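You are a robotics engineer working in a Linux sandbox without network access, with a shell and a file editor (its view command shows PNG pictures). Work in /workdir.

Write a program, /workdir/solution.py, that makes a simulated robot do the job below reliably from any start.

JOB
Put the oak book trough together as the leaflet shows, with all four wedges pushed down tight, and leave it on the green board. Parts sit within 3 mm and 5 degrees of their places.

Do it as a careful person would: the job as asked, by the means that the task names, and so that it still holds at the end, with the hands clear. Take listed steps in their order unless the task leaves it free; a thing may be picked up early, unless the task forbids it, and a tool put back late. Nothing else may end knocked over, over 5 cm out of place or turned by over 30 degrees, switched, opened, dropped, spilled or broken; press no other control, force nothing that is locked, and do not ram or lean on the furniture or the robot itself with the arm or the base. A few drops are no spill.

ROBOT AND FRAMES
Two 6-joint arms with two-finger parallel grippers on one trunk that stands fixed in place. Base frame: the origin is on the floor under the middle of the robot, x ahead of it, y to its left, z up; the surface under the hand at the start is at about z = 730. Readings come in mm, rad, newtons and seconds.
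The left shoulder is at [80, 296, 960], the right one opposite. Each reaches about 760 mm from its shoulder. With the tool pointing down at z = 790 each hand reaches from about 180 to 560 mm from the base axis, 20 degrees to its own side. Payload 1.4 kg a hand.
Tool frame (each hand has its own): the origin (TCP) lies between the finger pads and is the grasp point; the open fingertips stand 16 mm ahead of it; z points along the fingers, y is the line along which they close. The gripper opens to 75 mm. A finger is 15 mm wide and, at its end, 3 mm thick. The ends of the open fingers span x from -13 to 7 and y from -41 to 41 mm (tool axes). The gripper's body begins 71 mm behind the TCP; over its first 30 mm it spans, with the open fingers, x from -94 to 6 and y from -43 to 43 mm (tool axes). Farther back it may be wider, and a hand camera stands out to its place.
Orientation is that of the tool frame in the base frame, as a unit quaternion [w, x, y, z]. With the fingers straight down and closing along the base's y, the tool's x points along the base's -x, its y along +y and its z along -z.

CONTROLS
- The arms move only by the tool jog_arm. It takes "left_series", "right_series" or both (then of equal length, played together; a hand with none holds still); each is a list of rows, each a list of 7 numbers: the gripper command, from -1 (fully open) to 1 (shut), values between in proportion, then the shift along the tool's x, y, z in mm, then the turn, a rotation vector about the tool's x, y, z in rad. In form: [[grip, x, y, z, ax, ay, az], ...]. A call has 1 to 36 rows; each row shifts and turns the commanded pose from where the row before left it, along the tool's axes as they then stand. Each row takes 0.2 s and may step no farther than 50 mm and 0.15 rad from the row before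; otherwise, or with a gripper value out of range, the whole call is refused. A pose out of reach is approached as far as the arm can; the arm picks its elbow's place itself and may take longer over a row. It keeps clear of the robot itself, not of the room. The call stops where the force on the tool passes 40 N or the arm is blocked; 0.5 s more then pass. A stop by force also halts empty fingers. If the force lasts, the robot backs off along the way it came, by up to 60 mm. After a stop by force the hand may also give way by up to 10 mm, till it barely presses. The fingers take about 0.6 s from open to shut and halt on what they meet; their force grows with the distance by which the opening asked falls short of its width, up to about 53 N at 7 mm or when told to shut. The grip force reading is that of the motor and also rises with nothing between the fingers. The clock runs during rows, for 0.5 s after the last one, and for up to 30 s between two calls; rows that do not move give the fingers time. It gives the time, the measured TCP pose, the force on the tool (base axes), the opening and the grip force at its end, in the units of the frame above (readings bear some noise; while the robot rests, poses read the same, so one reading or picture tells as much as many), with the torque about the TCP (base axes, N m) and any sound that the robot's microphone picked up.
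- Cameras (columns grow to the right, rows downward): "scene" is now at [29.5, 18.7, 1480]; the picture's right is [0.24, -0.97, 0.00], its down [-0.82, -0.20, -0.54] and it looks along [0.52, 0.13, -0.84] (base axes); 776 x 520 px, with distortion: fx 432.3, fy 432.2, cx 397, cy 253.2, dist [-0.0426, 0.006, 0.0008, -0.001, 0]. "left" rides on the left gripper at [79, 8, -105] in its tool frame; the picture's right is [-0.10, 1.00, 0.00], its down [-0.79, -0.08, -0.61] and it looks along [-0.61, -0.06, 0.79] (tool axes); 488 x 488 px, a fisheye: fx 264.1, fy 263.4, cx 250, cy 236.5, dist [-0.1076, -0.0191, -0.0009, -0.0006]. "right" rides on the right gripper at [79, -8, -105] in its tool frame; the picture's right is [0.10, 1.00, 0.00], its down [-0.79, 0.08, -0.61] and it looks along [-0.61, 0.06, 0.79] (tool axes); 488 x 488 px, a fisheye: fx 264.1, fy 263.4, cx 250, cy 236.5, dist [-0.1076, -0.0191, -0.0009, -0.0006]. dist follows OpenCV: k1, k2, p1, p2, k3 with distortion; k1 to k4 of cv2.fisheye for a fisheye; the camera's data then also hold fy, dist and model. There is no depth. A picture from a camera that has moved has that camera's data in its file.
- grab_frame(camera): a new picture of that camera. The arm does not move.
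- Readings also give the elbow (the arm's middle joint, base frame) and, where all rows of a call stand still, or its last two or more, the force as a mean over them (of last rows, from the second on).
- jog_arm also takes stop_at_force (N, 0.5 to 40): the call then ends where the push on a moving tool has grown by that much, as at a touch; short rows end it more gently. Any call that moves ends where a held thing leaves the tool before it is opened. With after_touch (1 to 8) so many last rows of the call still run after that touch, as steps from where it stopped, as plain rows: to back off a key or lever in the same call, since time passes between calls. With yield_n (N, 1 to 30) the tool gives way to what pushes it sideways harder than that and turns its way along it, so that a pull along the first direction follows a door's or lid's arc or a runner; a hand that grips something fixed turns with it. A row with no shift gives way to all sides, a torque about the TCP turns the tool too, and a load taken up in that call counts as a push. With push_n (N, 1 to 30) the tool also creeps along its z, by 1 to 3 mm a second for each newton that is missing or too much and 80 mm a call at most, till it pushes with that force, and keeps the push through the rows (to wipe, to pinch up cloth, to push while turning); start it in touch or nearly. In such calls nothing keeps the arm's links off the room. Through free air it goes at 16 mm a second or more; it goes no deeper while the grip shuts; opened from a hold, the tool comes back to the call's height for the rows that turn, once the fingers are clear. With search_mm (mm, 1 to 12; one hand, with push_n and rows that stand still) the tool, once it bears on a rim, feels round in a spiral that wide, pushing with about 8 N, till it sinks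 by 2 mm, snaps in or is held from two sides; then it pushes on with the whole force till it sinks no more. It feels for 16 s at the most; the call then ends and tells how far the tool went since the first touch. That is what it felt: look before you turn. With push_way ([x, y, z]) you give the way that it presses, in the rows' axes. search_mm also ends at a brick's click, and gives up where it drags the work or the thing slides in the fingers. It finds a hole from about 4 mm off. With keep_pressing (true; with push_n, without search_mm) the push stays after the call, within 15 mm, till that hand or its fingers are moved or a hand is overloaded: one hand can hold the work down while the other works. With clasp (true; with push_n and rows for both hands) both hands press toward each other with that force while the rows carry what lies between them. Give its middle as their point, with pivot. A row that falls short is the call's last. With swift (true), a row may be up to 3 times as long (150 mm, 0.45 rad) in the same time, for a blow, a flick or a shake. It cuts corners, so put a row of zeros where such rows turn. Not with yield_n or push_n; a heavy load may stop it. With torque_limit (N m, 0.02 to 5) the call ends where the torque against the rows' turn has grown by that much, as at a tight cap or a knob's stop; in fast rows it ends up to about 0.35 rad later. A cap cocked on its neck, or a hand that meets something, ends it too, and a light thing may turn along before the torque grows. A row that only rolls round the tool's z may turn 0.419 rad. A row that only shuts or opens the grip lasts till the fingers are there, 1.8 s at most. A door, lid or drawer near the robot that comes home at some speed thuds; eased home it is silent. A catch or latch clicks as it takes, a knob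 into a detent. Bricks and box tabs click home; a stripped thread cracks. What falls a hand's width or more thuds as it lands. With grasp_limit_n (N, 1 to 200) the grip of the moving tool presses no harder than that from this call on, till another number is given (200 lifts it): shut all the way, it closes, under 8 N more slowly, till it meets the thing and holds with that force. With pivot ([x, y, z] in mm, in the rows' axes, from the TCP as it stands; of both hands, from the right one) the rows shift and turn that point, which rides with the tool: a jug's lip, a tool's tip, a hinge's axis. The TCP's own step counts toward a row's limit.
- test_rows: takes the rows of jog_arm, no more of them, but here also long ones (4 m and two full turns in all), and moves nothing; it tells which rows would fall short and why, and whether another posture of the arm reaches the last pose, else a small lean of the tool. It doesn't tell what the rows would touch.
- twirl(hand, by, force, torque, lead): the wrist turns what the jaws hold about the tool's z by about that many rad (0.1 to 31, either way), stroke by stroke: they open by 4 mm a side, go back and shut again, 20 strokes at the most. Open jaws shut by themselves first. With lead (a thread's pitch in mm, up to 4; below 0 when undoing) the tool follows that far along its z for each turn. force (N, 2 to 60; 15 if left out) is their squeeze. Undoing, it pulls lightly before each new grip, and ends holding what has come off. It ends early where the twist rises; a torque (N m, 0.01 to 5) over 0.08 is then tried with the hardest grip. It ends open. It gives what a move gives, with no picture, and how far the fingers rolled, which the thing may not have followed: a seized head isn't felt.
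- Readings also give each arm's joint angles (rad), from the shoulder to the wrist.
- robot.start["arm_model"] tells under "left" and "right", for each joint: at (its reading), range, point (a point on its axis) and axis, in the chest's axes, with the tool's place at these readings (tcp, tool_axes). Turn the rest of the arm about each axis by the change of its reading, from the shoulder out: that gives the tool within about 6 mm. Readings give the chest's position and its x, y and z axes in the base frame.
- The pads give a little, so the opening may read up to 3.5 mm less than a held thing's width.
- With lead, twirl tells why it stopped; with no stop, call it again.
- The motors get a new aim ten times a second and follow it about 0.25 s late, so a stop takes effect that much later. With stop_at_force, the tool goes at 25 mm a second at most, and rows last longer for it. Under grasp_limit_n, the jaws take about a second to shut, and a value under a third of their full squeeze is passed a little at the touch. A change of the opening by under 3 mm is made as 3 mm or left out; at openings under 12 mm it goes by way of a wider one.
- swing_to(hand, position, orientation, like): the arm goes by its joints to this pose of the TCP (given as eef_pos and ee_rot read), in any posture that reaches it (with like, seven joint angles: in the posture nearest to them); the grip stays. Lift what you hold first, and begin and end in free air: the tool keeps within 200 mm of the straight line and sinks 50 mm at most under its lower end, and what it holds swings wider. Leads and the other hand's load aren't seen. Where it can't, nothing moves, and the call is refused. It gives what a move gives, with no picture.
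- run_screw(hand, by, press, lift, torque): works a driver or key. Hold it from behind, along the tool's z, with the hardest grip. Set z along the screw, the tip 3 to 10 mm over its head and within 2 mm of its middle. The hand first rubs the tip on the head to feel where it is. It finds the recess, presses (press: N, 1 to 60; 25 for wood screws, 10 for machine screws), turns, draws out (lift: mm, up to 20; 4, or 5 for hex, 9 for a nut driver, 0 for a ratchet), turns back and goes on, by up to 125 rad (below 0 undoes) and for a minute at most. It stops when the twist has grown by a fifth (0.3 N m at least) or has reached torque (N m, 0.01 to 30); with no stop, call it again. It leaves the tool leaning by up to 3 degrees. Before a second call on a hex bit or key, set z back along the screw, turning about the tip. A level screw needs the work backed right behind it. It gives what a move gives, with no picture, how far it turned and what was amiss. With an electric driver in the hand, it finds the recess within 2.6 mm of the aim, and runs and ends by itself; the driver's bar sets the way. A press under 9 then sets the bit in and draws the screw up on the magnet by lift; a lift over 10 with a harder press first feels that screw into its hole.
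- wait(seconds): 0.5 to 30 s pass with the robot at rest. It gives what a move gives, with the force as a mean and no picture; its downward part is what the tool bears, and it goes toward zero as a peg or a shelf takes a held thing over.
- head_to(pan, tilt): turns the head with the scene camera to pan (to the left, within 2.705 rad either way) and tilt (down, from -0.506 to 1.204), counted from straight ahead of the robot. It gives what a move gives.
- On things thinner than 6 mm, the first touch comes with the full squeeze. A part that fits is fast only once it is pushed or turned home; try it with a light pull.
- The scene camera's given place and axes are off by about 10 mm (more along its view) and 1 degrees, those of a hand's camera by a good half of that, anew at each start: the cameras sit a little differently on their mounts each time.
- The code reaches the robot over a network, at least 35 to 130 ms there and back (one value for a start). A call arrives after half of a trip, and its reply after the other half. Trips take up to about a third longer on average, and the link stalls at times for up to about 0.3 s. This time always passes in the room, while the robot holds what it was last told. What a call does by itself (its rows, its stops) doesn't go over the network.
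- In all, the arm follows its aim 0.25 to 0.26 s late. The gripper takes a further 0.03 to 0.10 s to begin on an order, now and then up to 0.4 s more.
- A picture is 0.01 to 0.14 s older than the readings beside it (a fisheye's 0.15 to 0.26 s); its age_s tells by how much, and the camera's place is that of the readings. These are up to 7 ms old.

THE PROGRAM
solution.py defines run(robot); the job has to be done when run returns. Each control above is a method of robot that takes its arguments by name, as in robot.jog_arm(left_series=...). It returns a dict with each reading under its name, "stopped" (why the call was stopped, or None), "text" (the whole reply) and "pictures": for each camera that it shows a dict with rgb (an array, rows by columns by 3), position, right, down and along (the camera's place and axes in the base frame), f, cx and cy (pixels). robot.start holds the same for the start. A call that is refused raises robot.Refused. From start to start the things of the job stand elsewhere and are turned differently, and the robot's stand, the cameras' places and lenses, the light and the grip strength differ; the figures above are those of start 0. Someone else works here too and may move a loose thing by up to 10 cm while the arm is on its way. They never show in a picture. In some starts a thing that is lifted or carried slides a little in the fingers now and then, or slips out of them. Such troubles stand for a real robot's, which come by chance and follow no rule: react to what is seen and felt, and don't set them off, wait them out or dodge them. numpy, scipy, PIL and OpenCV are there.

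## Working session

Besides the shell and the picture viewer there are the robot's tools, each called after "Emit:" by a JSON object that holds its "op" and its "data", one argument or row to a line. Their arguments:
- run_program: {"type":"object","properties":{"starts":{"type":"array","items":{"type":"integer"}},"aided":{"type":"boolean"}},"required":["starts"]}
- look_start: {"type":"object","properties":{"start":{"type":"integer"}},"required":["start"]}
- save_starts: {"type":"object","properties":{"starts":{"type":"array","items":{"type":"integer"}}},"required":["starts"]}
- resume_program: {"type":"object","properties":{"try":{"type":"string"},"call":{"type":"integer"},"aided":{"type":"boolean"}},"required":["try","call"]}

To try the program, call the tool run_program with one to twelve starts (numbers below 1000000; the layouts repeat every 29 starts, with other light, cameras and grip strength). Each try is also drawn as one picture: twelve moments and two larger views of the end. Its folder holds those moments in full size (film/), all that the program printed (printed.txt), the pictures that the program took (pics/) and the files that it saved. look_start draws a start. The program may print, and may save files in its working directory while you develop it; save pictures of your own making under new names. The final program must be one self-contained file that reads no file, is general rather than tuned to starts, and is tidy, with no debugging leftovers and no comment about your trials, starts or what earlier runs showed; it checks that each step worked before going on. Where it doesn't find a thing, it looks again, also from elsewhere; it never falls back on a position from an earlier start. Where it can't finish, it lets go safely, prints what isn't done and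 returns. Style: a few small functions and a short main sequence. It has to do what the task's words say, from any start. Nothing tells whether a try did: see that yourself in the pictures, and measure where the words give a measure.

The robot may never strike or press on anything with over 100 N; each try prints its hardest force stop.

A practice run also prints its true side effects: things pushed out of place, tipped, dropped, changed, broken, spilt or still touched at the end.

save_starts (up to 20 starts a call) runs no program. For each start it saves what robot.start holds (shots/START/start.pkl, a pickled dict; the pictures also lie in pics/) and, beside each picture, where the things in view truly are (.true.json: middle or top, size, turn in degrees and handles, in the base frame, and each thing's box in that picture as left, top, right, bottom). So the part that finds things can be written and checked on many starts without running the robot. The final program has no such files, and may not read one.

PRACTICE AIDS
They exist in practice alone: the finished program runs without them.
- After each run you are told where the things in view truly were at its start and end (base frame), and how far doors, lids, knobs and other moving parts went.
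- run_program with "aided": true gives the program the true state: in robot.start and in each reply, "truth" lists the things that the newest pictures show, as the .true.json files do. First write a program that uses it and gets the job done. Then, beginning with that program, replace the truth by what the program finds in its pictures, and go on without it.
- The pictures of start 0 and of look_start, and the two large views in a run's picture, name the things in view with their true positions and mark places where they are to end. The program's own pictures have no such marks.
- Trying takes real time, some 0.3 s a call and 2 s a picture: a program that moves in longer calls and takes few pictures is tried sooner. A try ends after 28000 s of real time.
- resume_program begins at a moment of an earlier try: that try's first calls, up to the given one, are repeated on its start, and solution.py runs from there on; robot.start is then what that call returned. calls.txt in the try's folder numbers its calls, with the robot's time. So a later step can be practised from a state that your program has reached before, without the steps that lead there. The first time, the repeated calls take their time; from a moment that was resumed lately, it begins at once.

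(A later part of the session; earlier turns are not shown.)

```bash
cd /workdir; ls; wc -l src/*.py dev/*.py; cat src/a_geom.py src/b_kit.py
```

```text
dev
pics
runs
shots
solution.py
src
start0
  131 src/a_geom.py
   54 src/b_kit.py
  207 src/c_see.py
   39 src/d_kin.py
  167 src/e_hand.py
  201 src/f_bench.py
  111 src/g_move.py
  142 src/h_grip.py
  107 src/i_join.py
  135 src/j_wedge.py
   33 src/z_main.py
   27 dev/base0.py
   60 dev/base1.py
    8 dev/build.py
   54 dev/calib.py
   20 dev/cam.py
   40 dev/dbg.py
   71 dev/dry.py
   21 dev/exp_base.py
   49 dev/hooks.py
   12 dev/jl.py
   31 dev/kin.py
   23 dev/lib.py
   14 dev/mont.py
   14 dev/res.py
 1771 total
import itertools

import cv2
import numpy as np
from scipy.spatial import ConvexHull
from scipy.spatial.distance import cdist
from scipy.spatial.transform import Rotation

# ---------------------------------------------------------------- poses (4 x 4, mm)

X, Y, Z = np.eye(3)
norm = np.linalg.norm


def pose(at=(0, 0, 0), turn=(0, 0, 0)):
    """A pose from a position and a rotation vector (rad) or matrix."""
    T = np.eye(4)
    T[:3, :3] = turn if np.ndim(turn) == 2 else Rotation.from_rotvec(turn).as_matrix()
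    T[:3, 3] = at
    return T


def shift(x=0.0, y=0.0, z=0.0):
    return pose((x, y, z))


def spin(axis, degrees):
    return pose(turn=axis * np.radians(degrees))


def inv(T):
    return pose(-T[:3, :3].T @ T[:3, 3], T[:3, :3].T)


def apply(T, points):
    return np.asarray(points, float) @ T[:3, :3].T + T[:3, 3]


def rotvec(T):
    return Rotation.from_matrix(T[:3, :3]).as_rotvec()


def gap(A, B):
    """Shift and turn (base axes) that take pose A to pose B."""
    return np.r_[B[:3, 3] - A[:3, 3], rotvec(B @ inv(A))]


def moved(T, step):
    """Pose T shifted and turned about its own origin (base axes)."""
    return pose(T[:3, 3] + step[:3], pose(turn=step[3:])[:3, :3] @ T[:3, :3])


def lever(arm):
    """Turns a small motion about one point into the same motion about a point `arm` from it."""
    return np.block([[np.eye(3), np.cross(np.eye(3), arm).T], [np.zeros((3, 3)), np.eye(3)]])


def between(A, B, step):
    """Poses along the straight way from A to B, about `step` mm apart."""
    change = gap(A, B)
    count = int(max(norm(change[:3]), 300 * norm(change[3:])) / step) + 1
    return [moved(A, change * k / count) for k in range(1, count + 1)]


def heading(T):
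    return np.degrees(np.arctan2(-T[0, 1], T[1, 1]))


# ---------------------------------------------------------------- shapes


def box(xs, ys, zs):
    return np.array(list(itertools.product(xs, ys, zs)), float)


def planes(corners):
    return np.unique(ConvexHull(corners).equations.round(6), axis=0)


def span(faces, origin, rays):
    """Where the rays enter and leave a convex body, in ray lengths."""
    slope = rays @ faces[:, :3].T
    slope[np.abs(slope) < 1e-9] = 1e-9
    t = -(faces[:, :3] @ origin + faces[:, 3]) / slope
    return np.where(slope < 0, t, 0).max(1).clip(0), np.where(slope > 0, t, 1e9).min(1)


class Shape:
    """Convex solids less convex holes, with points sampled along their sharp edges."""

    def __init__(self, solids, holes=(), colour="oak", pitch=1.5):
        self.solids, self.holes = [planes(c) for c in solids], [planes(c) for c in holes]
        self.pieces, self.corners, self.colour, self.pitch = solids, np.vstack(solids), colour, pitch
        edges = [self.edges(c, 1) for c in solids] + [self.edges(c, -1) for c in holes]
        self.points, self.along, self.side_a, self.side_b = (np.vstack(e) for e in zip(*edges))

    def contains(self, points, margin=0.0):
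        def within(bodies, grow):
            return sum(((points @ f[:, :3].T + f[:, 3] < grow).all(-1) for f in bodies), np.zeros(points.shape[:-1], bool))
        return within(self.solids, margin) & ~within(self.holes, -margin)

    def distance(self, points):
        return np.min([(points @ f[:, :3].T + f[:, 3]).max(1) for f in self.solids], axis=0)

    def edges(self, corners, sign):
        """Point, direction and both face normals along the outer edges that this piece makes."""
        faces, rows = planes(corners), []
        on = np.abs(corners @ faces[:, :3].T + faces[:, 3]) < 1e-3
        for i, j in itertools.combinations(range(len(corners)), 2):
            shared = faces[on[i] & on[j], :3] * sign
            if len(shared) == 2:
                length = norm(corners[j] - corners[i])
                along, n = (corners[j] - corners[i]) / length, int(length / self.pitch)
                for k in range(n):
                    p = corners[i] + along * length * (k + 0.5) / n
                    rows += [(p, along, shared[0] * s, shared[1] * t) for s, t in ([(1, 1)] if sign > 0 else [(1, -1), (-1, 1)])]
        p, along, a, b = (np.array(c) for c in zip(*rows))
        probes = [self.contains(p + 0.05 * (a * s + b * t)) for s, t in ((-1, -1), (1, -0.9), (-0.9, 1), (1, 1))]
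        keep = probes[0] & ~probes[1] & ~probes[2] & ~probes[3]
        return p[keep], along[keep], a[keep], b[keep]

    def first_hit(self, origin, rays):
        """How far along each ray (in ray lengths) the shape begins."""
        first = np.full(len(rays), np.inf)
        holes = [span(f, origin, rays) for f in self.holes]
        for faces in self.solids:
            near, far = span(faces, origin, rays)
            for enter, leave in holes:
                near = np.where((enter <= near + 1e-4) & (leave > near) & (leave > enter), leave + 1e-4, near)
            first = np.where(near < far, np.minimum(first, near), first)
        return first


# ---------------------------------------------------------------- the kit
# Part axes, as in the finished trough: x to the back, y to the left, z up.

BOARD_Z = 740.0
SHOULDER, TIP = 110.0, 164.0
END_HALF = 9.0
SLOT_Y, SLOT_HALF = (126.2, 142.7), 4.2
MORTISE = {"shelf": (-21.0, 39.2), "rail": (45.2, 105.7)}
TENON = {"shelf": (16.0, 9.0), "rail": (9.0, 12.0)}
BODY = {"shelf": (29.0, 9.0), "rail": (9.0, 22.0)}
WEDGE_LENGTH = 64.0
WEIGHT = {"shelf": 2.0, "rail": 1.5, "end": 1.8, "block": 1.1, "wedge": 0.05}


def bar_shape(kind):
    (w, h), (a, b) = BODY[kind], TENON[kind]
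    tenons = np.vstack([box((-a, a), (1.5 - TIP, TIP - 1.5), (-b, b)), box((1.5 - a, a - 1.5), (-TIP, TIP), (1.5 - b, b - 1.5))])
    slots = [box((-SLOT_HALF, SLOT_HALF), np.multiply(SLOT_Y, s), (-b, b)) for s in (1, -1)]
    return Shape([box((-w, w), (-SHOULDER, SHOULDER), (-h, h)), tenons], slots)


def end_shape():
    faces = (-END_HALF, END_HALF)
    outline = [(x, y, z) for x, z in ((-70, 0), (70, 0), (70, 125), (60, 135), (0, 135), (-70, 70)) for y in faces]
    holes = [np.vstack([box((-40, 40), faces, [0]), box((-40, 25), faces, [11.3])])]
    for kind, (x, z) in MORTISE.items():
        a, b = np.add(TENON[kind], 0.6)
        holes.append(box((x - a, x + a), faces, (z - b, z + b)))
    return Shape([np.array(outline, float)], holes)


SHAPES = {
    "board": Shape([box((-165, 165), (-380, 380), (-1, 0))], colour="green", pitch=4),
    "shelf": bar_shape("shelf"),
    "rail": bar_shape("rail"),
    "end": end_shape(),
    "block": Shape([box((-85, 85), (-22, 22), (0, 30))], colour="pale"),
    "wedge": Shape([np.vstack([box((-x, x), (-y, y), [z]) for x, y, z in
                               ((3, 4.1, 0), (3.8, 4.85, 0.8), (3.8, 8.35, 63.2), (3, 7.6, WEDGE_LENGTH))])], colour="dark", pitch=1),
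}


def finger_shape(sign):
    levels = [box((back, 7), (0, sign * thick), [z]) for z, back, thick in
              ((15, -6, 1.3), (-5, -22.5, 4.8), (-14, -28, 6.5), (-37, -43, 16), (-51.5, -57, 22), (-64, -57, 22))]
    return Shape([np.vstack(pair) for pair in zip(levels, levels[1:])], colour="grey")


FINGERS = {sign: finger_shape(sign) for sign in (1, -1)}
PALM = Shape([box((-94, 6), (-43, 43), (-101, -65))], pitch=10)
FINGER_POINTS = np.vstack([box(np.linspace(back, 7, int(-back / 12) + 2), (0, thick), [z]) for z, back, thick in
                           ((16, -7, 3), (6, -15, 4), (-5, -24, 5), (-15, -33, 7), (-26, -44, 12), (-38, -58, 17), (-52, -98, 22))])
```

```bash
cd /workdir; cat src/c_see.py src/d_kin.py
```

```text
# ---------------------------------------------------------------- seeing

COARSE, FINE = (36, 24), (16, 10, 6, 4, 2.5, 2)


class Thing:
    """Something with a pose: a part, a hand or a camera. It moves with its parent."""

    def __init__(self, name, T, shape=None, parent=None):
        self.name, self.T, self.shape = name, T, shape
        self.parent, self.children = None, []
        self.found, self.in_view = 0.0, 0
        self.attach(parent, 0, 0)

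    def attach(self, parent, mm, degrees, frame=None):
        """From now on it rides on the parent, and may stray by so much along and about the frame's axes."""
        if self.parent:
            self.parent.children.remove(self)
        if parent:
            parent.children.append(self)
        self.parent, self.slack = parent, np.r_[np.ones(3) * mm, np.ones(3) * np.radians(degrees)]
        self.pivot = np.eye(4) if frame is None else inv(self.T) @ frame

    def rest(self):
        self.attach(None, (1.5, 1.5, 0), (0, 0, 1), pose(self.at))

    def freedom(self, scale=1.0):
        frame = self.T @ self.pivot
        return lever(self.at - frame[:3, 3]) @ np.kron(np.eye(2), frame[:3, :3]) * self.slack * scale

    def place(self, T):
        motion = T @ inv(self.T)
        for child in self.children:
            child.place(motion @ child.T)
        self.T = pose(T[:3, 3], rotvec(T))

    def lineage(self):
        return [self] + (self.parent.lineage() if self.parent else [])

    def family(self):
        return [self] + [t for child in self.children for t in child.family()]

    @property
    def at(self):
        return self.T[:3, 3]


def camera_pose(picture):
    T = pose(picture["position"], np.column_stack([picture[k] for k in ("right", "down", "along")]))
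    return pose(T[:3, 3], rotvec(T))


class View:
    """A picture with its camera."""

    def __init__(self, picture, camera):
        self.lens, self.camera = picture, camera
        self.fisheye = picture["model"] == "fisheye"
        self.rgb = cv2.GaussianBlur(picture["rgb"].astype(np.float32), (0, 0), 0.6)
        if self.fisheye:
            grey = np.median(self.rgb[400:470, 215:285].reshape(-1, 3), axis=0) + 6
            self.rgb *= np.float32(grey[1] / grey) ** 0.8

    def project(self, points):
        """Pixels of base-frame points, and whether they fall inside the picture."""
        x, y, z = np.moveaxis(apply(inv(self.camera.T), points), -1, 0)
        k, lens = self.lens["dist"], self.lens
        r = np.hypot(x, y) + 1e-9
        angle = np.arctan2(r, z)
        if self.fisheye:
            scale = angle * np.polyval([k[3], k[2], k[1], k[0], 1], angle ** 2) / r
            u, v = x * scale, y * scale
        else:
            x, y = x / np.maximum(z, 1), y / np.maximum(z, 1)
            r2 = x * x + y * y
            scale = np.polyval([k[4], k[1], k[0], 1], r2)
            u = x * scale + 2 * k[2] * x * y + k[3] * (r2 + 2 * x * x)
            v = y * scale + 2 * k[3] * x * y + k[2] * (r2 + 2 * y * y)
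        u, v = lens["cx"] + lens["f"] * u, lens["cy"] + lens["fy"] * v
        rows, columns = self.rgb.shape[:2]
        inside = (angle < 1.03) & (u > 4) & (v > 4) & (u < columns - 5) & (v < rows - 5)
        return np.stack([u, v], -1), inside

    def sample(self, pixels):
        flat = pixels.reshape(len(pixels), -1, 2).astype(np.float32)
        return cv2.remap(self.rgb, flat, None, cv2.INTER_CUBIC, borderMode=cv2.BORDER_REPLICATE).reshape(pixels.shape[:-1] + (3,)).clip(0)


def likeness(rgb, colour):
    """0 to 1: how well pixels go with a material."""
    red, green, blue = np.moveaxis(np.log(rgb + 6), -1, 0)

    def above(value, level, width):
        return 0.5 + 0.5 * np.tanh((value - level) / width)
    if colour == "green":
        return above(green - red, 0.07, 0.07)
    if colour == "oak":
        return above(red - green, 0.0, 0.07) * above(red - blue, 0.3, 0.15)
    if colour == "pale":
        return above(red - green, -0.04, 0.05) * above(red, 4.2, 0.3)
    if colour == "dark":
        return above(red - green, 0.1, 0.1) * above(-green, -4.5, 0.3)
    return above(-np.abs(red - blue), -0.3, 0.1) * above(-np.abs(red - green), -0.17, 0.06) * above(-green, -4.7, 0.3)


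def visible_edges(view, thing, blockers):
    """Indices of the thing's edge points that the camera sees, and which of them lie on its outline."""
    shape, eye = thing.shape, apply(inv(thing.T), view.camera.at)
    to_eye = eye - shape.points
    distance = norm(to_eye, axis=1)
    a, b = ((side * to_eye).sum(1) / distance for side in (shape.side_a, shape.side_b))
    outline = (np.maximum(a, b) > 0.02) & (np.minimum(a, b) <= 0.02)
    crease = (np.minimum(a, b) > 0.2) & ((shape.side_a * shape.side_b).sum(1) < 0.5)
    points = apply(thing.T, shape.points)
    length = shape.pitch * view.lens["f"] / distance * norm(np.cross(shape.along, to_eye), axis=1) / distance
    spaced = np.diff(np.floor(np.cumsum(length) / 3), prepend=-1) > 0
    index = np.flatnonzero((outline | crease) & spaced & view.project(points)[1])
    for T, blocker in blockers:
        local = inv(T)
        origin = apply(local, view.camera.at)
        index = index[blocker.first_hit(origin, apply(local, points[index]) - origin) > 1 - 0.6 / distance[index]]
    return index, outline[index]


def match_edges(view, thing, index, outline, reach):
    """For each edge point: where it is, its miss in pixels, the miss's change per mm, and a weight."""
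    shape, R = thing.shape, thing.T[:3, :3]
    points = apply(thing.T, shape.points[index])
    pixels = view.project(points)[0]
    rate = np.stack([view.project(points + 0.1 * axis)[0] - pixels for axis in (X, Y, Z)], -1) / 0.1
    along = np.einsum("nij,nj->ni", rate, shape.along[index] @ R.T)
    along /= norm(along, axis=1, keepdims=True) + 1e-9
    out = along[:, ::-1] * [1, -1]
    bulge = np.einsum("nij,nj->ni", rate, (shape.side_a[index] + shape.side_b[index]) @ R.T)
    out *= np.where((out * bulge).sum(1) < 0, -1, 1)[:, None]
    steps = np.arange(-reach - 2, reach + 2.1, 0.5)
    line = pixels[:, None] + steps[:, None] * out[:, None]
    profile = sum(view.sample(line + s * along[:, None]) for s in (-1.2, 0, 1.2)) / 3
    slope = norm(profile[:, 5:-3] - profile[:, 3:-5], axis=2)
    like = likeness(profile, shape.colour)
    inner, outer = like[:, :-8], like[:, 8:]
    fits = np.where(outline[:, None], inner * (1 - 0.8 * outer), 0.3 * np.minimum(inner, outer))
    contrast = slope / (norm(profile[:, 4:-4], axis=2) + 30)
    peak = np.zeros(slope.shape, bool)
    peak[:, 1:-1] = (slope[:, 1:-1] >= slope[:, :-2]) & (slope[:, 1:-1] > slope[:, 2:])
    quality = peak * fits * np.clip((contrast - 0.02) / 0.08, 0, 1)
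    best = (quality * np.sqrt(contrast) * np.exp(-0.5 * (steps[4:-4] / (0.7 * reach)) ** 2)).argmax(1).clip(1, slope.shape[1] - 2)
    n = np.arange(len(best))
    left, mid, right = slope[n, best - 1], slope[n, best], slope[n, best + 1]
    miss = steps[4:-4][best] + 0.25 * (left - right) / np.minimum(left - 2 * mid + right, -1e-6)
    return points, miss.clip(-reach, reach), np.einsum("ni,nij->nj", out, rate), quality[n, best]


def edge_misses(views, things, freedom, blockers, reach):
    """The edge points' misses, how the free motions change them, their weights, and a count of hits for each thing."""
    solid = [(t.T, t.shape) for t in [*things, *blockers]]
    rows, misses, weights, tally = [np.zeros((0, 6 * len(freedom)))], [[]], [[]], {t: np.zeros(2) for t in things}
    for view, thing in itertools.product(views, things):
        index, outline = visible_edges(view, thing, solid)
        if len(index):
            points, miss, rate, weight = match_edges(view, thing, index, outline, reach)
            tally[thing] += ((weight > 0.05) & (np.abs(miss) < 1.3) & outline).sum(), outline.sum()
            signs = {f: (f in thing.lineage()) - (f in view.camera.lineage()) for f in freedom}
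            rows.append(np.hstack([s * np.hstack([rate, np.cross(points - f.at, rate)]) @ freedom[f] for f, s in signs.items()]))
            misses.append(miss)
            weights.append(weight)
    return np.vstack(rows), np.concatenate(misses), np.concatenate(weights), tally


def fit(views, things, freedom, blockers=(), reaches=FINE):
    """Moves the things in `freedom` till the edges agree with the pictures.

    Notes on each thing how much of its outline is in view and what share of that was found; gives the share over all."""
    free = list(freedom)
    total = np.zeros(6 * len(free))
    for reach in reaches:
        for _ in range(4):
            J, miss, weight, tally = edge_misses(views, things, freedom, blockers, reach)
            step = np.zeros(len(total))
            for scale in reach * np.array([0.8, 0.5, 0.35, 0.25]):
                w = weight / (1 + ((miss - J @ step) / scale) ** 2) ** 2 / (reach / 2) ** 2
                step = np.linalg.solve(J.T @ (J * w[:, None]) + np.eye(len(step)), J.T @ (w * miss) - total)
            total += step
            for f, change in zip(free, step.reshape(-1, 6)):
                f.place(moved(f.T, freedom[f] @ change))
            if np.abs(J @ step).max(initial=0) < reach / 4:
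                break
    for thing, (found, seen) in tally.items():
        thing.found, thing.in_view = found / max(seen, 1), seen
    found, seen = sum(tally.values())
    return found / max(seen, 1)


def best_fit(views, things, thing, seeds, scale, blockers, enough=0.85):
    """Fits one thing from several first guesses and keeps the best."""
    results = []
    for seed in seeds:
        thing.place(seed)
        fit(views, things, {thing: thing.freedom(scale)}, blockers, COARSE)
        results.append((fit(views, things, {thing: thing.freedom(scale)}, blockers), thing.T))
        if results[-1][0] > enough:
            break
    share, T = max(results, key=lambda r: r[0])
    thing.place(T)
    return share


# ---------------------------------------------------------------- the arms' geometry

SIDES = {"left": 1, "right": -1}
JOINTS = [0, 1, 3, 4, 5, 6]
LOW, HIGH = np.array([-2.58, -1.53, 0.035, -1.53, 0.035, -2.05]), np.array([3.01, 2.05, 3.05, 1.53, 3.1, 2.05])
UPPER_ARM, FOREARM, CRANK, WRIST = 264.0, np.hypot(60, 245), np.arctan2(60, 245), 74.0
WRIST_TO_TCP = np.array([44.0, 0.0, 166.3])


def tool(yaw=0.0, pitch=0.0):
    """Fingers down and closing along y; then swung forward by pitch and round by yaw (degrees)."""
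    return spin(Z, yaw) @ spin(Y, 180 - pitch)


def links(side, q):
    """Poses of the elbow, the forearm's end, the wrist and the tool."""
    s = SIDES[side]
    elbow = pose((60, 300 * s, 960), -s * q[0] * Z) @ pose((20, 0, 0), q[1] * Y) @ shift(z=UPPER_ARM)
    forearm = elbow @ pose(turn=(q[2] - CRANK) * Y) @ shift(z=FOREARM)
    wrist = forearm @ pose(turn=(q[3] + CRANK) * Y) @ pose((0, 0, WRIST), s * (np.pi / 2 - q[4]) * X)
    return elbow, forearm, wrist, wrist @ pose(turn=-s * q[5] * Z) @ pose(WRIST_TO_TCP)


def joints_for(side, T):
    """Joint angles for a tool pose, and how far they stay from the arm's limits (below 0: out of reach)."""
    s = SIDES[side]
    x, y, z = apply(T, -WRIST_TO_TCP) - (60, 300 * s, 960)
    azimuth = np.arctan2(y, x)
    R = pose(turn=-azimuth * Z)[:3, :3] @ T[:3, :3]
    pitch = np.arctan2(R[0, 2], R[2, 2]) % (2 * np.pi)
    ahead, up = np.hypot(x, y) - 20 - WRIST * np.sin(pitch), z - WRIST * np.cos(pitch)
    stretch = (ahead ** 2 + up ** 2 - UPPER_ARM ** 2 - FOREARM ** 2) / (2 * UPPER_ARM * FOREARM)
    bend = np.arccos(np.clip(stretch, -1, 1))
    shoulder = np.arctan2(ahead, up) - np.arctan2(FOREARM * np.sin(bend), UPPER_ARM + FOREARM * np.cos(bend))
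    q = np.array([-s * azimuth, shoulder, bend + CRANK, pitch - shoulder - bend - CRANK,
                  np.arccos(-s * R[1, 2]), -s * np.arctan2(R[1, 0], R[1, 1])])
    return q, min((q - LOW).min(), (HIGH - q).min(), 0.98 - stretch)
```

```bash
cd /workdir; cat src/e_hand.py src/f_bench.py
```

```text
# ---------------------------------------------------------------- the hands

FRICTION = np.array([7, 23, 18, 10, 14, 9]) * 1e-3
JITTER = np.array([1.2, 3, 3.5, 1.7, 1.3, 1.5]) * 1e-3
STIFFNESS = np.array([80, 80, 80, 10, 10, 10]) * 1e3
SUBSETS = [np.flatnonzero(s) for s in itertools.product((0, 1), repeat=6)][1:]


class Trouble(Exception):
    """A step did not go as it should."""


def read_pose(reply, side):
    w, x, y, z = reply[side + "_ee_rot"]
    return pose(reply[side + "_eef_pos"], Rotation.from_quat([x, y, z, w]).as_matrix())


class Hand(Thing):
    """An arm with its gripper and camera. Its pose is the true one, as far as the pictures have shown it."""

    def __init__(self, robot, side):
        super().__init__(side + " hand", read_pose(robot.start, side))
        self.robot, self.side, self.sign = robot, side, SIDES[side]
        self.attach(None, 6, 2)
        self.camera = Thing(side, camera_pose(robot.start["pictures"][side]))
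        self.camera.attach(self, 4.5, 0.5)
        self.fingers = {s: Thing("finger", self.T, FINGERS[s], self) for s in (1, -1)}
        self.palm = Thing("palm", self.T, PALM, self)
        self.aim, self.grip, self.load, self.standing = self.T, -1.0, None, False
        self.lead = np.array([FRICTION, FRICTION]) * 1.15
        self.bias, self.base, self.offsets = np.zeros(12), np.eye(4), np.zeros(6)
        self.doubt = np.diag(np.r_[[0.04] * 6, [12] * 3, [0.03] * 3]) ** 2
        self.update(robot.start)

    def update(self, reply):
        self.reply, self.opening = reply, reply[self.side + "_opening"]
        self.q = joints_for(self.side, read_pose(reply, self.side))[0]
        self.place(self.pose_at(self.q))
        for s, finger in self.fingers.items():
            finger.place(self.T @ shift(y=s * self.opening / 2))

    def pose_at(self, q):
        return self.base @ links(self.side, q + self.offsets)[-1]

    def joints(self, T):
        q, stretch = joints_for(self.side, inv(self.base) @ T)
        q = q - self.offsets
        return q, min(stretch, joints_for(self.side, links(self.side, q)[-1])[1])

    def jacobian(self, point, q):
        T = self.pose_at(q)
        return lever(point - T[:3, 3]) @ np.column_stack([gap(T, self.pose_at(q + 1e-4 * e)) / 1e-4 for e in np.eye(6)])

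    def learn(self, unloaded):
        """Takes in a measured pose: the arm's joint offsets and the lie of its base follow from it."""
        foot = shift(60, 300 * self.sign, 900)
        if unloaded:
            miss = gap(self.base @ links(self.side, self.q + self.bias[:6])[-1], self.T)
            H = np.hstack([self.jacobian(self.at, self.q), lever(self.at - foot[:3, 3])])
            gain = self.doubt @ H.T @ np.linalg.inv(H @ self.doubt @ H.T + np.diag([4.0] * 3 + [0.016] * 3) ** 2)
            self.bias += gain @ miss
            self.doubt -= gain @ H @ self.doubt
            self.base = moved(foot, self.bias[6:]) @ inv(foot)
        self.offsets = joints_for(self.side, inv(self.base) @ self.T)[0] - self.q

    def play(self, path):
        """Sends joint angles as rows, one every 0.2 s."""
        rows = []
        for q in path:
            for T in between(self.aim, links(self.side, q)[-1], 42):
                step, self.aim = inv(self.aim) @ T, T
                rows.append([self.grip, *step[:3, 3].tolist(), *rotvec(step).tolist()])
        for k in range(0, len(rows), 36):
            self.update(self.robot.jog_arm(**{self.side + "_series": rows[k:k + 36]}))
            why = self.reply["stopped"]
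            if why:
                self.relax()
                raise Trouble(f"the {self.name} was stopped: {why}")

    def relax(self):
        """Makes the arm's aim the pose where it stands."""
        self.aim = read_pose(self.reply, self.side)
        self.update(self.robot.swing_to(hand=self.side, position=self.reply[self.side + "_eef_pos"], orientation=self.reply[self.side + "_ee_rot"]))

    def droop(self, q):
        """How far the aim has to lie from these joint angles to bear the load; where it stands on the board, only to keep it upright."""
        if not self.load:
            return np.zeros(6)
        T = self.pose_at(q)
        loads = [(apply(T @ inv(self.T) @ p.T, p.shape.corners.mean(0)), WEIGHT[p.name]) for p in self.load.family()]
        if self.standing:
            loads.append(((T @ inv(self.T) @ self.load.T)[:3, 3], -1 - sum(w for _, w in loads)))
        J = self.jacobian(T[:3, 3], q)
        return sum(weight * (lever(point - T[:3, 3]) @ J)[2] for point, weight in loads) / STIFFNESS

    def sag(self, q):
        return (self.lead[0] - self.lead[1]) * 0.35 + self.droop(q)

    def follow(self, path):
        """Goes through joint angles, leading each joint by its friction, and rests at the last."""
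        steps = np.diff([self.q] + list(path), axis=0)
        rows = [q + self.sag(q) + 0.8 * FRICTION * np.tanh(step / 0.002) for q, step in zip(path, steps)]
        self.play(rows + [rows[-1], path[-1] + self.sag(path[-1])])

    def glide(self, T, step=12):
        self.follow([self.joints(P)[0] for P in between(self.T, T, step)])

    def nudge(self, T, point, weights):
        """One short pulse toward a nearby pose, on the joints that do it most surely. Gives whether it moved any."""
        J = weights @ self.jacobian(point, self.q)
        miss = weights @ lever(point - self.at) @ gap(self.T, T)
        doubt = 0.1 * np.sum(J ** 2, axis=0)
        options = [(miss @ miss, np.zeros(6))]
        for some in SUBSETS:
            step, part = np.zeros(6), J[:, some]
            step[some] = np.linalg.solve(part.T @ part + np.diag(doubt[some]), part.T @ miss)
            options.append((np.sum((J @ step - miss) ** 2) + doubt @ step ** 2 + np.sum((part * JITTER[some]) ** 2), step))
        step = min(options, key=lambda o: o[0])[1] * 1.1
        if not step.any():
            return False
        way, before = np.sign(step), self.q
        used = ((way < 0).astype(int), np.arange(6))
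        pulse = self.droop(before) + way * self.lead[used] + step + step.clip(-0.008, 0.008)
        self.play([before + np.where(way == 0, self.sag(before), pulse), before + step + self.sag(before)])
        made = (self.q - before) * way
        short = 0.7 * (np.abs(step) - made)
        self.lead[used] += np.abs(way) * np.where(made < 0.001, np.maximum(short, 0.002), short).clip(-0.008, 0.008)
        self.lead = self.lead.clip(0.3 * FRICTION, 2.5 * FRICTION)
        return True

    def settle(self, T, within=1.0, point=None, axis=None, turn=50, tries=8):
        """Nudges till the point that rides with the tool is within so many mm of where pose T has it.

        A miss along the given axis counts little; a turn of one radian counts as `turn` mm."""
        tip = apply(inv(self.T), self.at if point is None else point)
        weights = np.diag([1.0] * 3 + [turn] * 3)
        if axis is not None:
            weights[:3, :3] -= 0.6 * np.outer(axis, axis)
        for _ in range(tries):
            point = apply(self.T, tip)
            if norm(weights @ lever(point - self.at) @ gap(self.T, T)) < within or not self.nudge(T, point, weights):
                break

    def press(self, way, newtons):
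        """Pushes along a direction (base axes) for a moment."""
        rows = [[self.grip, 0, 0, 0, 0, 0, 0]] * 12
        self.update(self.robot.jog_arm(**{self.side + "_series": rows}, push_n=newtons, push_way=(way @ self.T[:3, :3]).tolist()))
        self.relax()

    def set_opening(self, mm):
        self.grip = float(np.clip(1 - mm / 37.5, -1, 1))
        self.update(self.robot.jog_arm(**{self.side + "_series": [[self.grip, 0, 0, 0, 0, 0, 0]] * 3}))

    def balls(self, T, opening):
        """Centres and radii of balls that stand for the gripper, camera, wrist and forearm at a tool pose."""
        elbow, forearm, wrist, _ = (self.base @ P for P in links(self.side, joints_for(self.side, inv(self.base) @ T)[0]))
        camera = apply(inv(self.T), self.camera.at)
        fingers = FINGER_POINTS + [0, opening / 2, 0]
        half = max(43, opening / 2 + 22) - 12
        palm = box(np.linspace(-85, -5, 5), np.linspace(-half, half, 5), (-76, -90))
        groups = [(apply(T, np.vstack([fingers, fingers * [1, -1, 1]])), 0), (apply(T, palm), 13),
                  (apply(T, box([-44], [0], (-115, -140))), 32), (apply(T, [camera - (0, 0, 6)]), 19),
                  (apply(T, np.linspace(camera, (-15, 0, -125), 6)), 6), ([wrist[:3, 3]], 44),
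                  (np.linspace(forearm[:3, 3], elbow[:3, 3], 6), 42)]
        return np.vstack([g for g, _ in groups]), np.concatenate([np.full(len(g), r) for g, r in groups])


# ---------------------------------------------------------------- the bench: what is where

POCKETS = (-60, -20, 20, 60)
LIES = {
    "shelf": [shift(z=9), shift(z=29) @ spin(Y, 90)],
    "rail": [shift(z=22), shift(z=9) @ spin(Y, 90)],
    "end": [np.eye(4), pose((0, 65, 9), X * np.pi / 2), pose((0, -65, 9), -X * np.pi / 2)],
    "block": [np.eye(4)],
    "wedge": [pose((-32, 0, 3.8), Y * np.pi / 2), pose((0, 32, 4.8), X * np.radians(86.8))],
}
# For each kind of joined part: the point that it turns about, how far it may stray between two looks, and its limits (mm, degrees).
TENON_PLAY = (0.2, 1, 0.2, 1, 0.3, 1), (-0.3, -60, -0.3, -4, -2, -4), (0.3, 0, 0.3, 4, 2, 4)
PLAY = {"shelf": ((0, 119, 0), *TENON_PLAY), "rail": ((0, 119, 0), *TENON_PLAY), "end": ((-21, 0, 39), *TENON_PLAY),
        "wedge": ((0, 0, 30), (0.3, 0.5, 1.5, 1.5, 0.7, 1), (-0.4, -2, -3, -6, -2, -3), (0.4, 2, 45, 6, 2, 3))}


def misfit(part, target, point=(0, 0, 0)):
    """How far a point of the part is from where the target pose has it, and its turn in degrees, in the target's axes."""
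    off = inv(target) @ part.T
    return np.r_[apply(off, point) - point, np.degrees(rotvec(off))]


class Bench:
    """The robot's hands and cameras, the board and the parts."""

    def __init__(self, robot):
        self.robot = robot
        self.left, self.right = self.hands = Hand(robot, "left"), Hand(robot, "right")
        self.head = Thing("scene", camera_pose(robot.start["pictures"]["scene"]))
        self.head.attach(None, 5, 0.5)
        self.board = Thing("board", shift(z=BOARD_Z), SHAPES["board"])
        self.parts, self.joints, self.pressed = [], {}, []

    def other(self, hand):
        return self.right if hand is self.left else self.left

    def short_of_home(self, part):
        """The part's misfit at its joint."""
        host, seat = self.joints[part]
        return misfit(part, host.T @ seat, PLAY[part.name][0])

    def view(self, camera):
        return View(self.robot.grab_frame(camera=camera.name)["pictures"][camera.name], camera)

    def blockers(self):
        return [t for hand in self.hands for t in (hand.palm, *hand.fingers.values())]

    def relink(self):
        """Hangs each part on what bears it: a hand, a part that it is joined to, or the board."""
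        loads = {hand.load: hand for hand in self.hands if hand.load}
        for part in self.parts:
            part.attach(None, 0, 0)
        hung = list(loads)
        for root in list(loads) + self.parts:
            if root in loads:
                root.attach(loads[root], (1.5, 0.4, 1.5), (0.7, 1.5, 0.7), loads[root].T)
            elif root in hung:
                continue
            else:
                root.rest()
                hung.append(root)
            chain = [root]
            for near in chain:
                for part, (host, seat) in self.joints.items():
                    far = {part: host, host: part}.get(near)
                    if far and far not in hung:
                        point, stray, *limits = PLAY[part.name]
                        frame = host.T @ seat @ pose(point)
                        off = self.short_of_home(part).clip(*limits)
                        motion = frame @ pose(off[:3], np.radians(off[3:])) @ inv(part.T @ pose(point))
                        far.place((motion if far is part else inv(motion)) @ far.T)
                        far.attach(near, stray[:3], stray[3:], frame)
                        hung.append(far)
                        chain.append(far)

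    def look(self, *hands):
        """Takes pictures with the hands' cameras and brings the poses of these hands and of the parts in line with them."""
        views = [self.view(hand.camera) for hand in hands]
        self.relink()
        movers = [h for h in self.hands if h in hands or h.load]
        free = sorted(movers + self.parts, key=lambda t: len(t.lineage()))

        def explain(start, scale=1, reaches=FINE, stray=None):
            for thing, (T, *_) in start.items():
                thing.place(T)
            if stray:
                others = [p for p in self.parts if p not in stray.family()]
                fit(views, [p for p in self.parts if p not in others], {stray: stray.freedom(8)}, others + self.blockers(), COARSE + FINE)
            share = fit(views, [self.board] + self.parts, {t: t.freedom(scale) for t in free}, self.blockers(), reaches)
            return share, {t: (t.T, t.found, t.in_view) for t in free}
        before = {t: (t.T,) for t in free}
        share, best = explain(before)
        if share < 0.85:
            share, best = max((share, best), explain(before, 2.5, COARSE + FINE), key=lambda r: r[0])
        for part in free:
            if best[part][2] > 30 and best[part][1] < 0.85:
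                other_share, other = explain(best, 1, FINE[2:], part)
                if other[part][1] > best[part][1] + 0.05 and other_share > share and other[part][2] > 0.7 * best[part][2]:
                    share, best = other_share, other
        for thing, (T, thing.found, thing.in_view) in best.items():
            thing.place(T)
        for hand in movers:
            hand.learn(hand in hands and share > 0.8 and not hand.load)
        return share


def plane_map(view, colour, centre, blockers):
    """How well each spot on the board's plane, 2 mm apart, shows a material; what is known to hide it counts as not."""
    corner = np.array([centre[0] - 400, centre[1] - 700, BOARD_Z])
    spots = corner + 2.0 * np.stack([*np.mgrid[:400, :700], np.zeros((400, 700))], -1)
    pixels, inside = view.project(spots)
    like = (likeness(view.sample(pixels), colour) * inside).astype(np.float32)
    eye = view.camera.at
    for thing in blockers:
        for corners in thing.shape.pieces:
            points = apply(thing.T, corners)
            if points[:, 2].max() < eye[2] - 10:
                flat = eye + (points - eye) * ((eye[2] - BOARD_Z) / (eye[2] - points[:, 2:]))
                cv2.fillConvexPoly(like, cv2.convexHull(((flat - corner)[:, 1::-1] / 2).round().astype(np.int32)), 0)
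    return cv2.GaussianBlur(like, (0, 0), 0.8), corner


def guesses(view, shape, lie, like, corner, region):
    """The likeliest poses of a shape that lies in the given way, by its outline in a plane map."""
    eye, some = view.camera.at, slice(None, None, max(1, len(shape.points) // 110))
    middle = apply(lie, shape.corners.mean(0))

    def at(points, values=like):
        flat = eye[:2] + (points[..., :2] - eye[:2]) * ((eye[2] - BOARD_Z) / (eye[2] - points[..., 2:]))
        cells = ((flat - corner[:2]) / 2 + 0.5).astype(int)
        return values[cells[..., 0].clip(0, like.shape[0] - 1), cells[..., 1].clip(0, like.shape[1] - 1)]
    places = region + [0, 0, middle[2]]
    places = places[(at(places) > 0.5) & (at(places, cv2.blur(like, (61, 61))) < 0.85)]
    results = []
    for yaw in np.arange(0, 360, 600 / np.ptp(shape.corners, axis=0).max()):
        T = spin(Z, yaw) @ pose(-middle) @ lie
        likely = places[at(places[:, None] + 0.8 * apply(T, shape.corners[::2])).mean(1) > 0.6]
        points, a, b = apply(T, shape.points[some]), shape.side_a[some] @ T[:3, :3].T, shape.side_b[some] @ T[:3, :3].T
        outline = ((eye - likely) @ a.T > 0) != ((eye - likely) @ b.T > 0)
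        edge = likely[:, None] + points
        score = ((at(edge - 2.5 * (a + b)) - at(edge + 3.5 * (a + b))) * outline).sum(1) / outline.sum(1)
        results += [(score[k], pose(likely[k]) @ T) for k in np.argsort(-score)[:20]]
    best = []
    for score, T in sorted(results, key=lambda r: -r[0])[:200]:
        if len(best) < 4 and all(np.abs(apply(T, shape.corners) - apply(B, shape.corners)).max() > 15 for _, B in best):
            best.append((score, T))
    return best


def search(bench, view, part, lies):
    """Looks for a part all over the board and round it. Gives whether it was found."""
    known = [p for p in bench.parts if p not in part.family()] + bench.blockers()
    like, corner = plane_map(view, part.shape.colour, bench.board.at, known)
    region = apply(bench.board.T, box(np.arange(-168, 170, 4), np.arange(-400, 402, 4), [0]))
    best, before = (0, part.T), part.T
    for score, T in sorted((g for lie in lies for g in guesses(view, part.shape, lie, like, corner, region)), key=lambda g: -g[0])[:5]:
        part.place(T)
        part.rest()
        share = fit([view], [part], {part: part.freedom(3)}, known, (6, 4, 3, 2, 2))
        best = max(best, (share + score if part.in_view > 12 else 0, part.T), key=lambda b: b[0])
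    part.place(best[1] if best[0] > 1.1 else before)
    return best[0] > 1.1


def find_board(bench, view):
    like, corner = plane_map(view, "green", (480, 0), [])
    results = []
    for yaw in range(-30, 31, 2):
        stencil = np.zeros((360, 480), np.float32)
        for grow, value in ((25, -1), (0, 1)):
            corners = apply(spin(Z, yaw), box((-165 - grow, 165 + grow), (-380 - grow, 380 + grow), [0]))
            cv2.fillConvexPoly(stencil, cv2.convexHull((corners[:, 1::-1] / 2 + (240, 180)).astype(np.int32)), value)
        score = cv2.filter2D(like, -1, stencil, borderType=cv2.BORDER_CONSTANT) / (stencil > 0).sum()
        cell = np.unravel_index(score.argmax(), score.shape)
        results.append((score.max(), pose(corner + 2 * np.r_[cell, 0]) @ spin(Z, yaw)))
    score, T = max(results, key=lambda r: r[0])
    bench.board.place(T)
    bench.board.rest()
    freedom = {bench.board: bench.board.freedom(20), bench.head: bench.head.freedom(2)}
    return score > 0.4 and fit([view], [bench.board], freedom, bench.blockers(), (16,) + FINE) > 0.5


def calibrate_camera(bench, hand, view):
    """Finds how the camera sits on the gripper from the fingers in its picture."""
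    seeds = [hand.T @ pose(off) @ inv(hand.T) @ hand.camera.T for off in (0 * X, 7 * X, -7 * X, 7 * Z, -7 * Z, 6 * Y, -6 * Y)]
    return best_fit([view], list(hand.fingers.values()), hand.camera, seeds, 1, [hand.palm], enough=0.92)


def locate_hand(bench, hand):
    """Finds the hand's true pose from the board and the parts, with no good first guess."""
    view = bench.view(hand.camera)
    if calibrate_camera(bench, hand, view) < 0.6:
        return False
    turns = [np.zeros(3)] + [s * 0.07 * axis for axis in (Y, X, Z) for s in (1, -1)]
    seeds = [moved(hand.T, np.r_[0, 0, 0, turn]) for turn in turns]
    if best_fit([view], [bench.board] + bench.parts, hand, seeds, 2.5, bench.blockers()) < 0.6:
        return False
    hand.learn(True)
    return True
```

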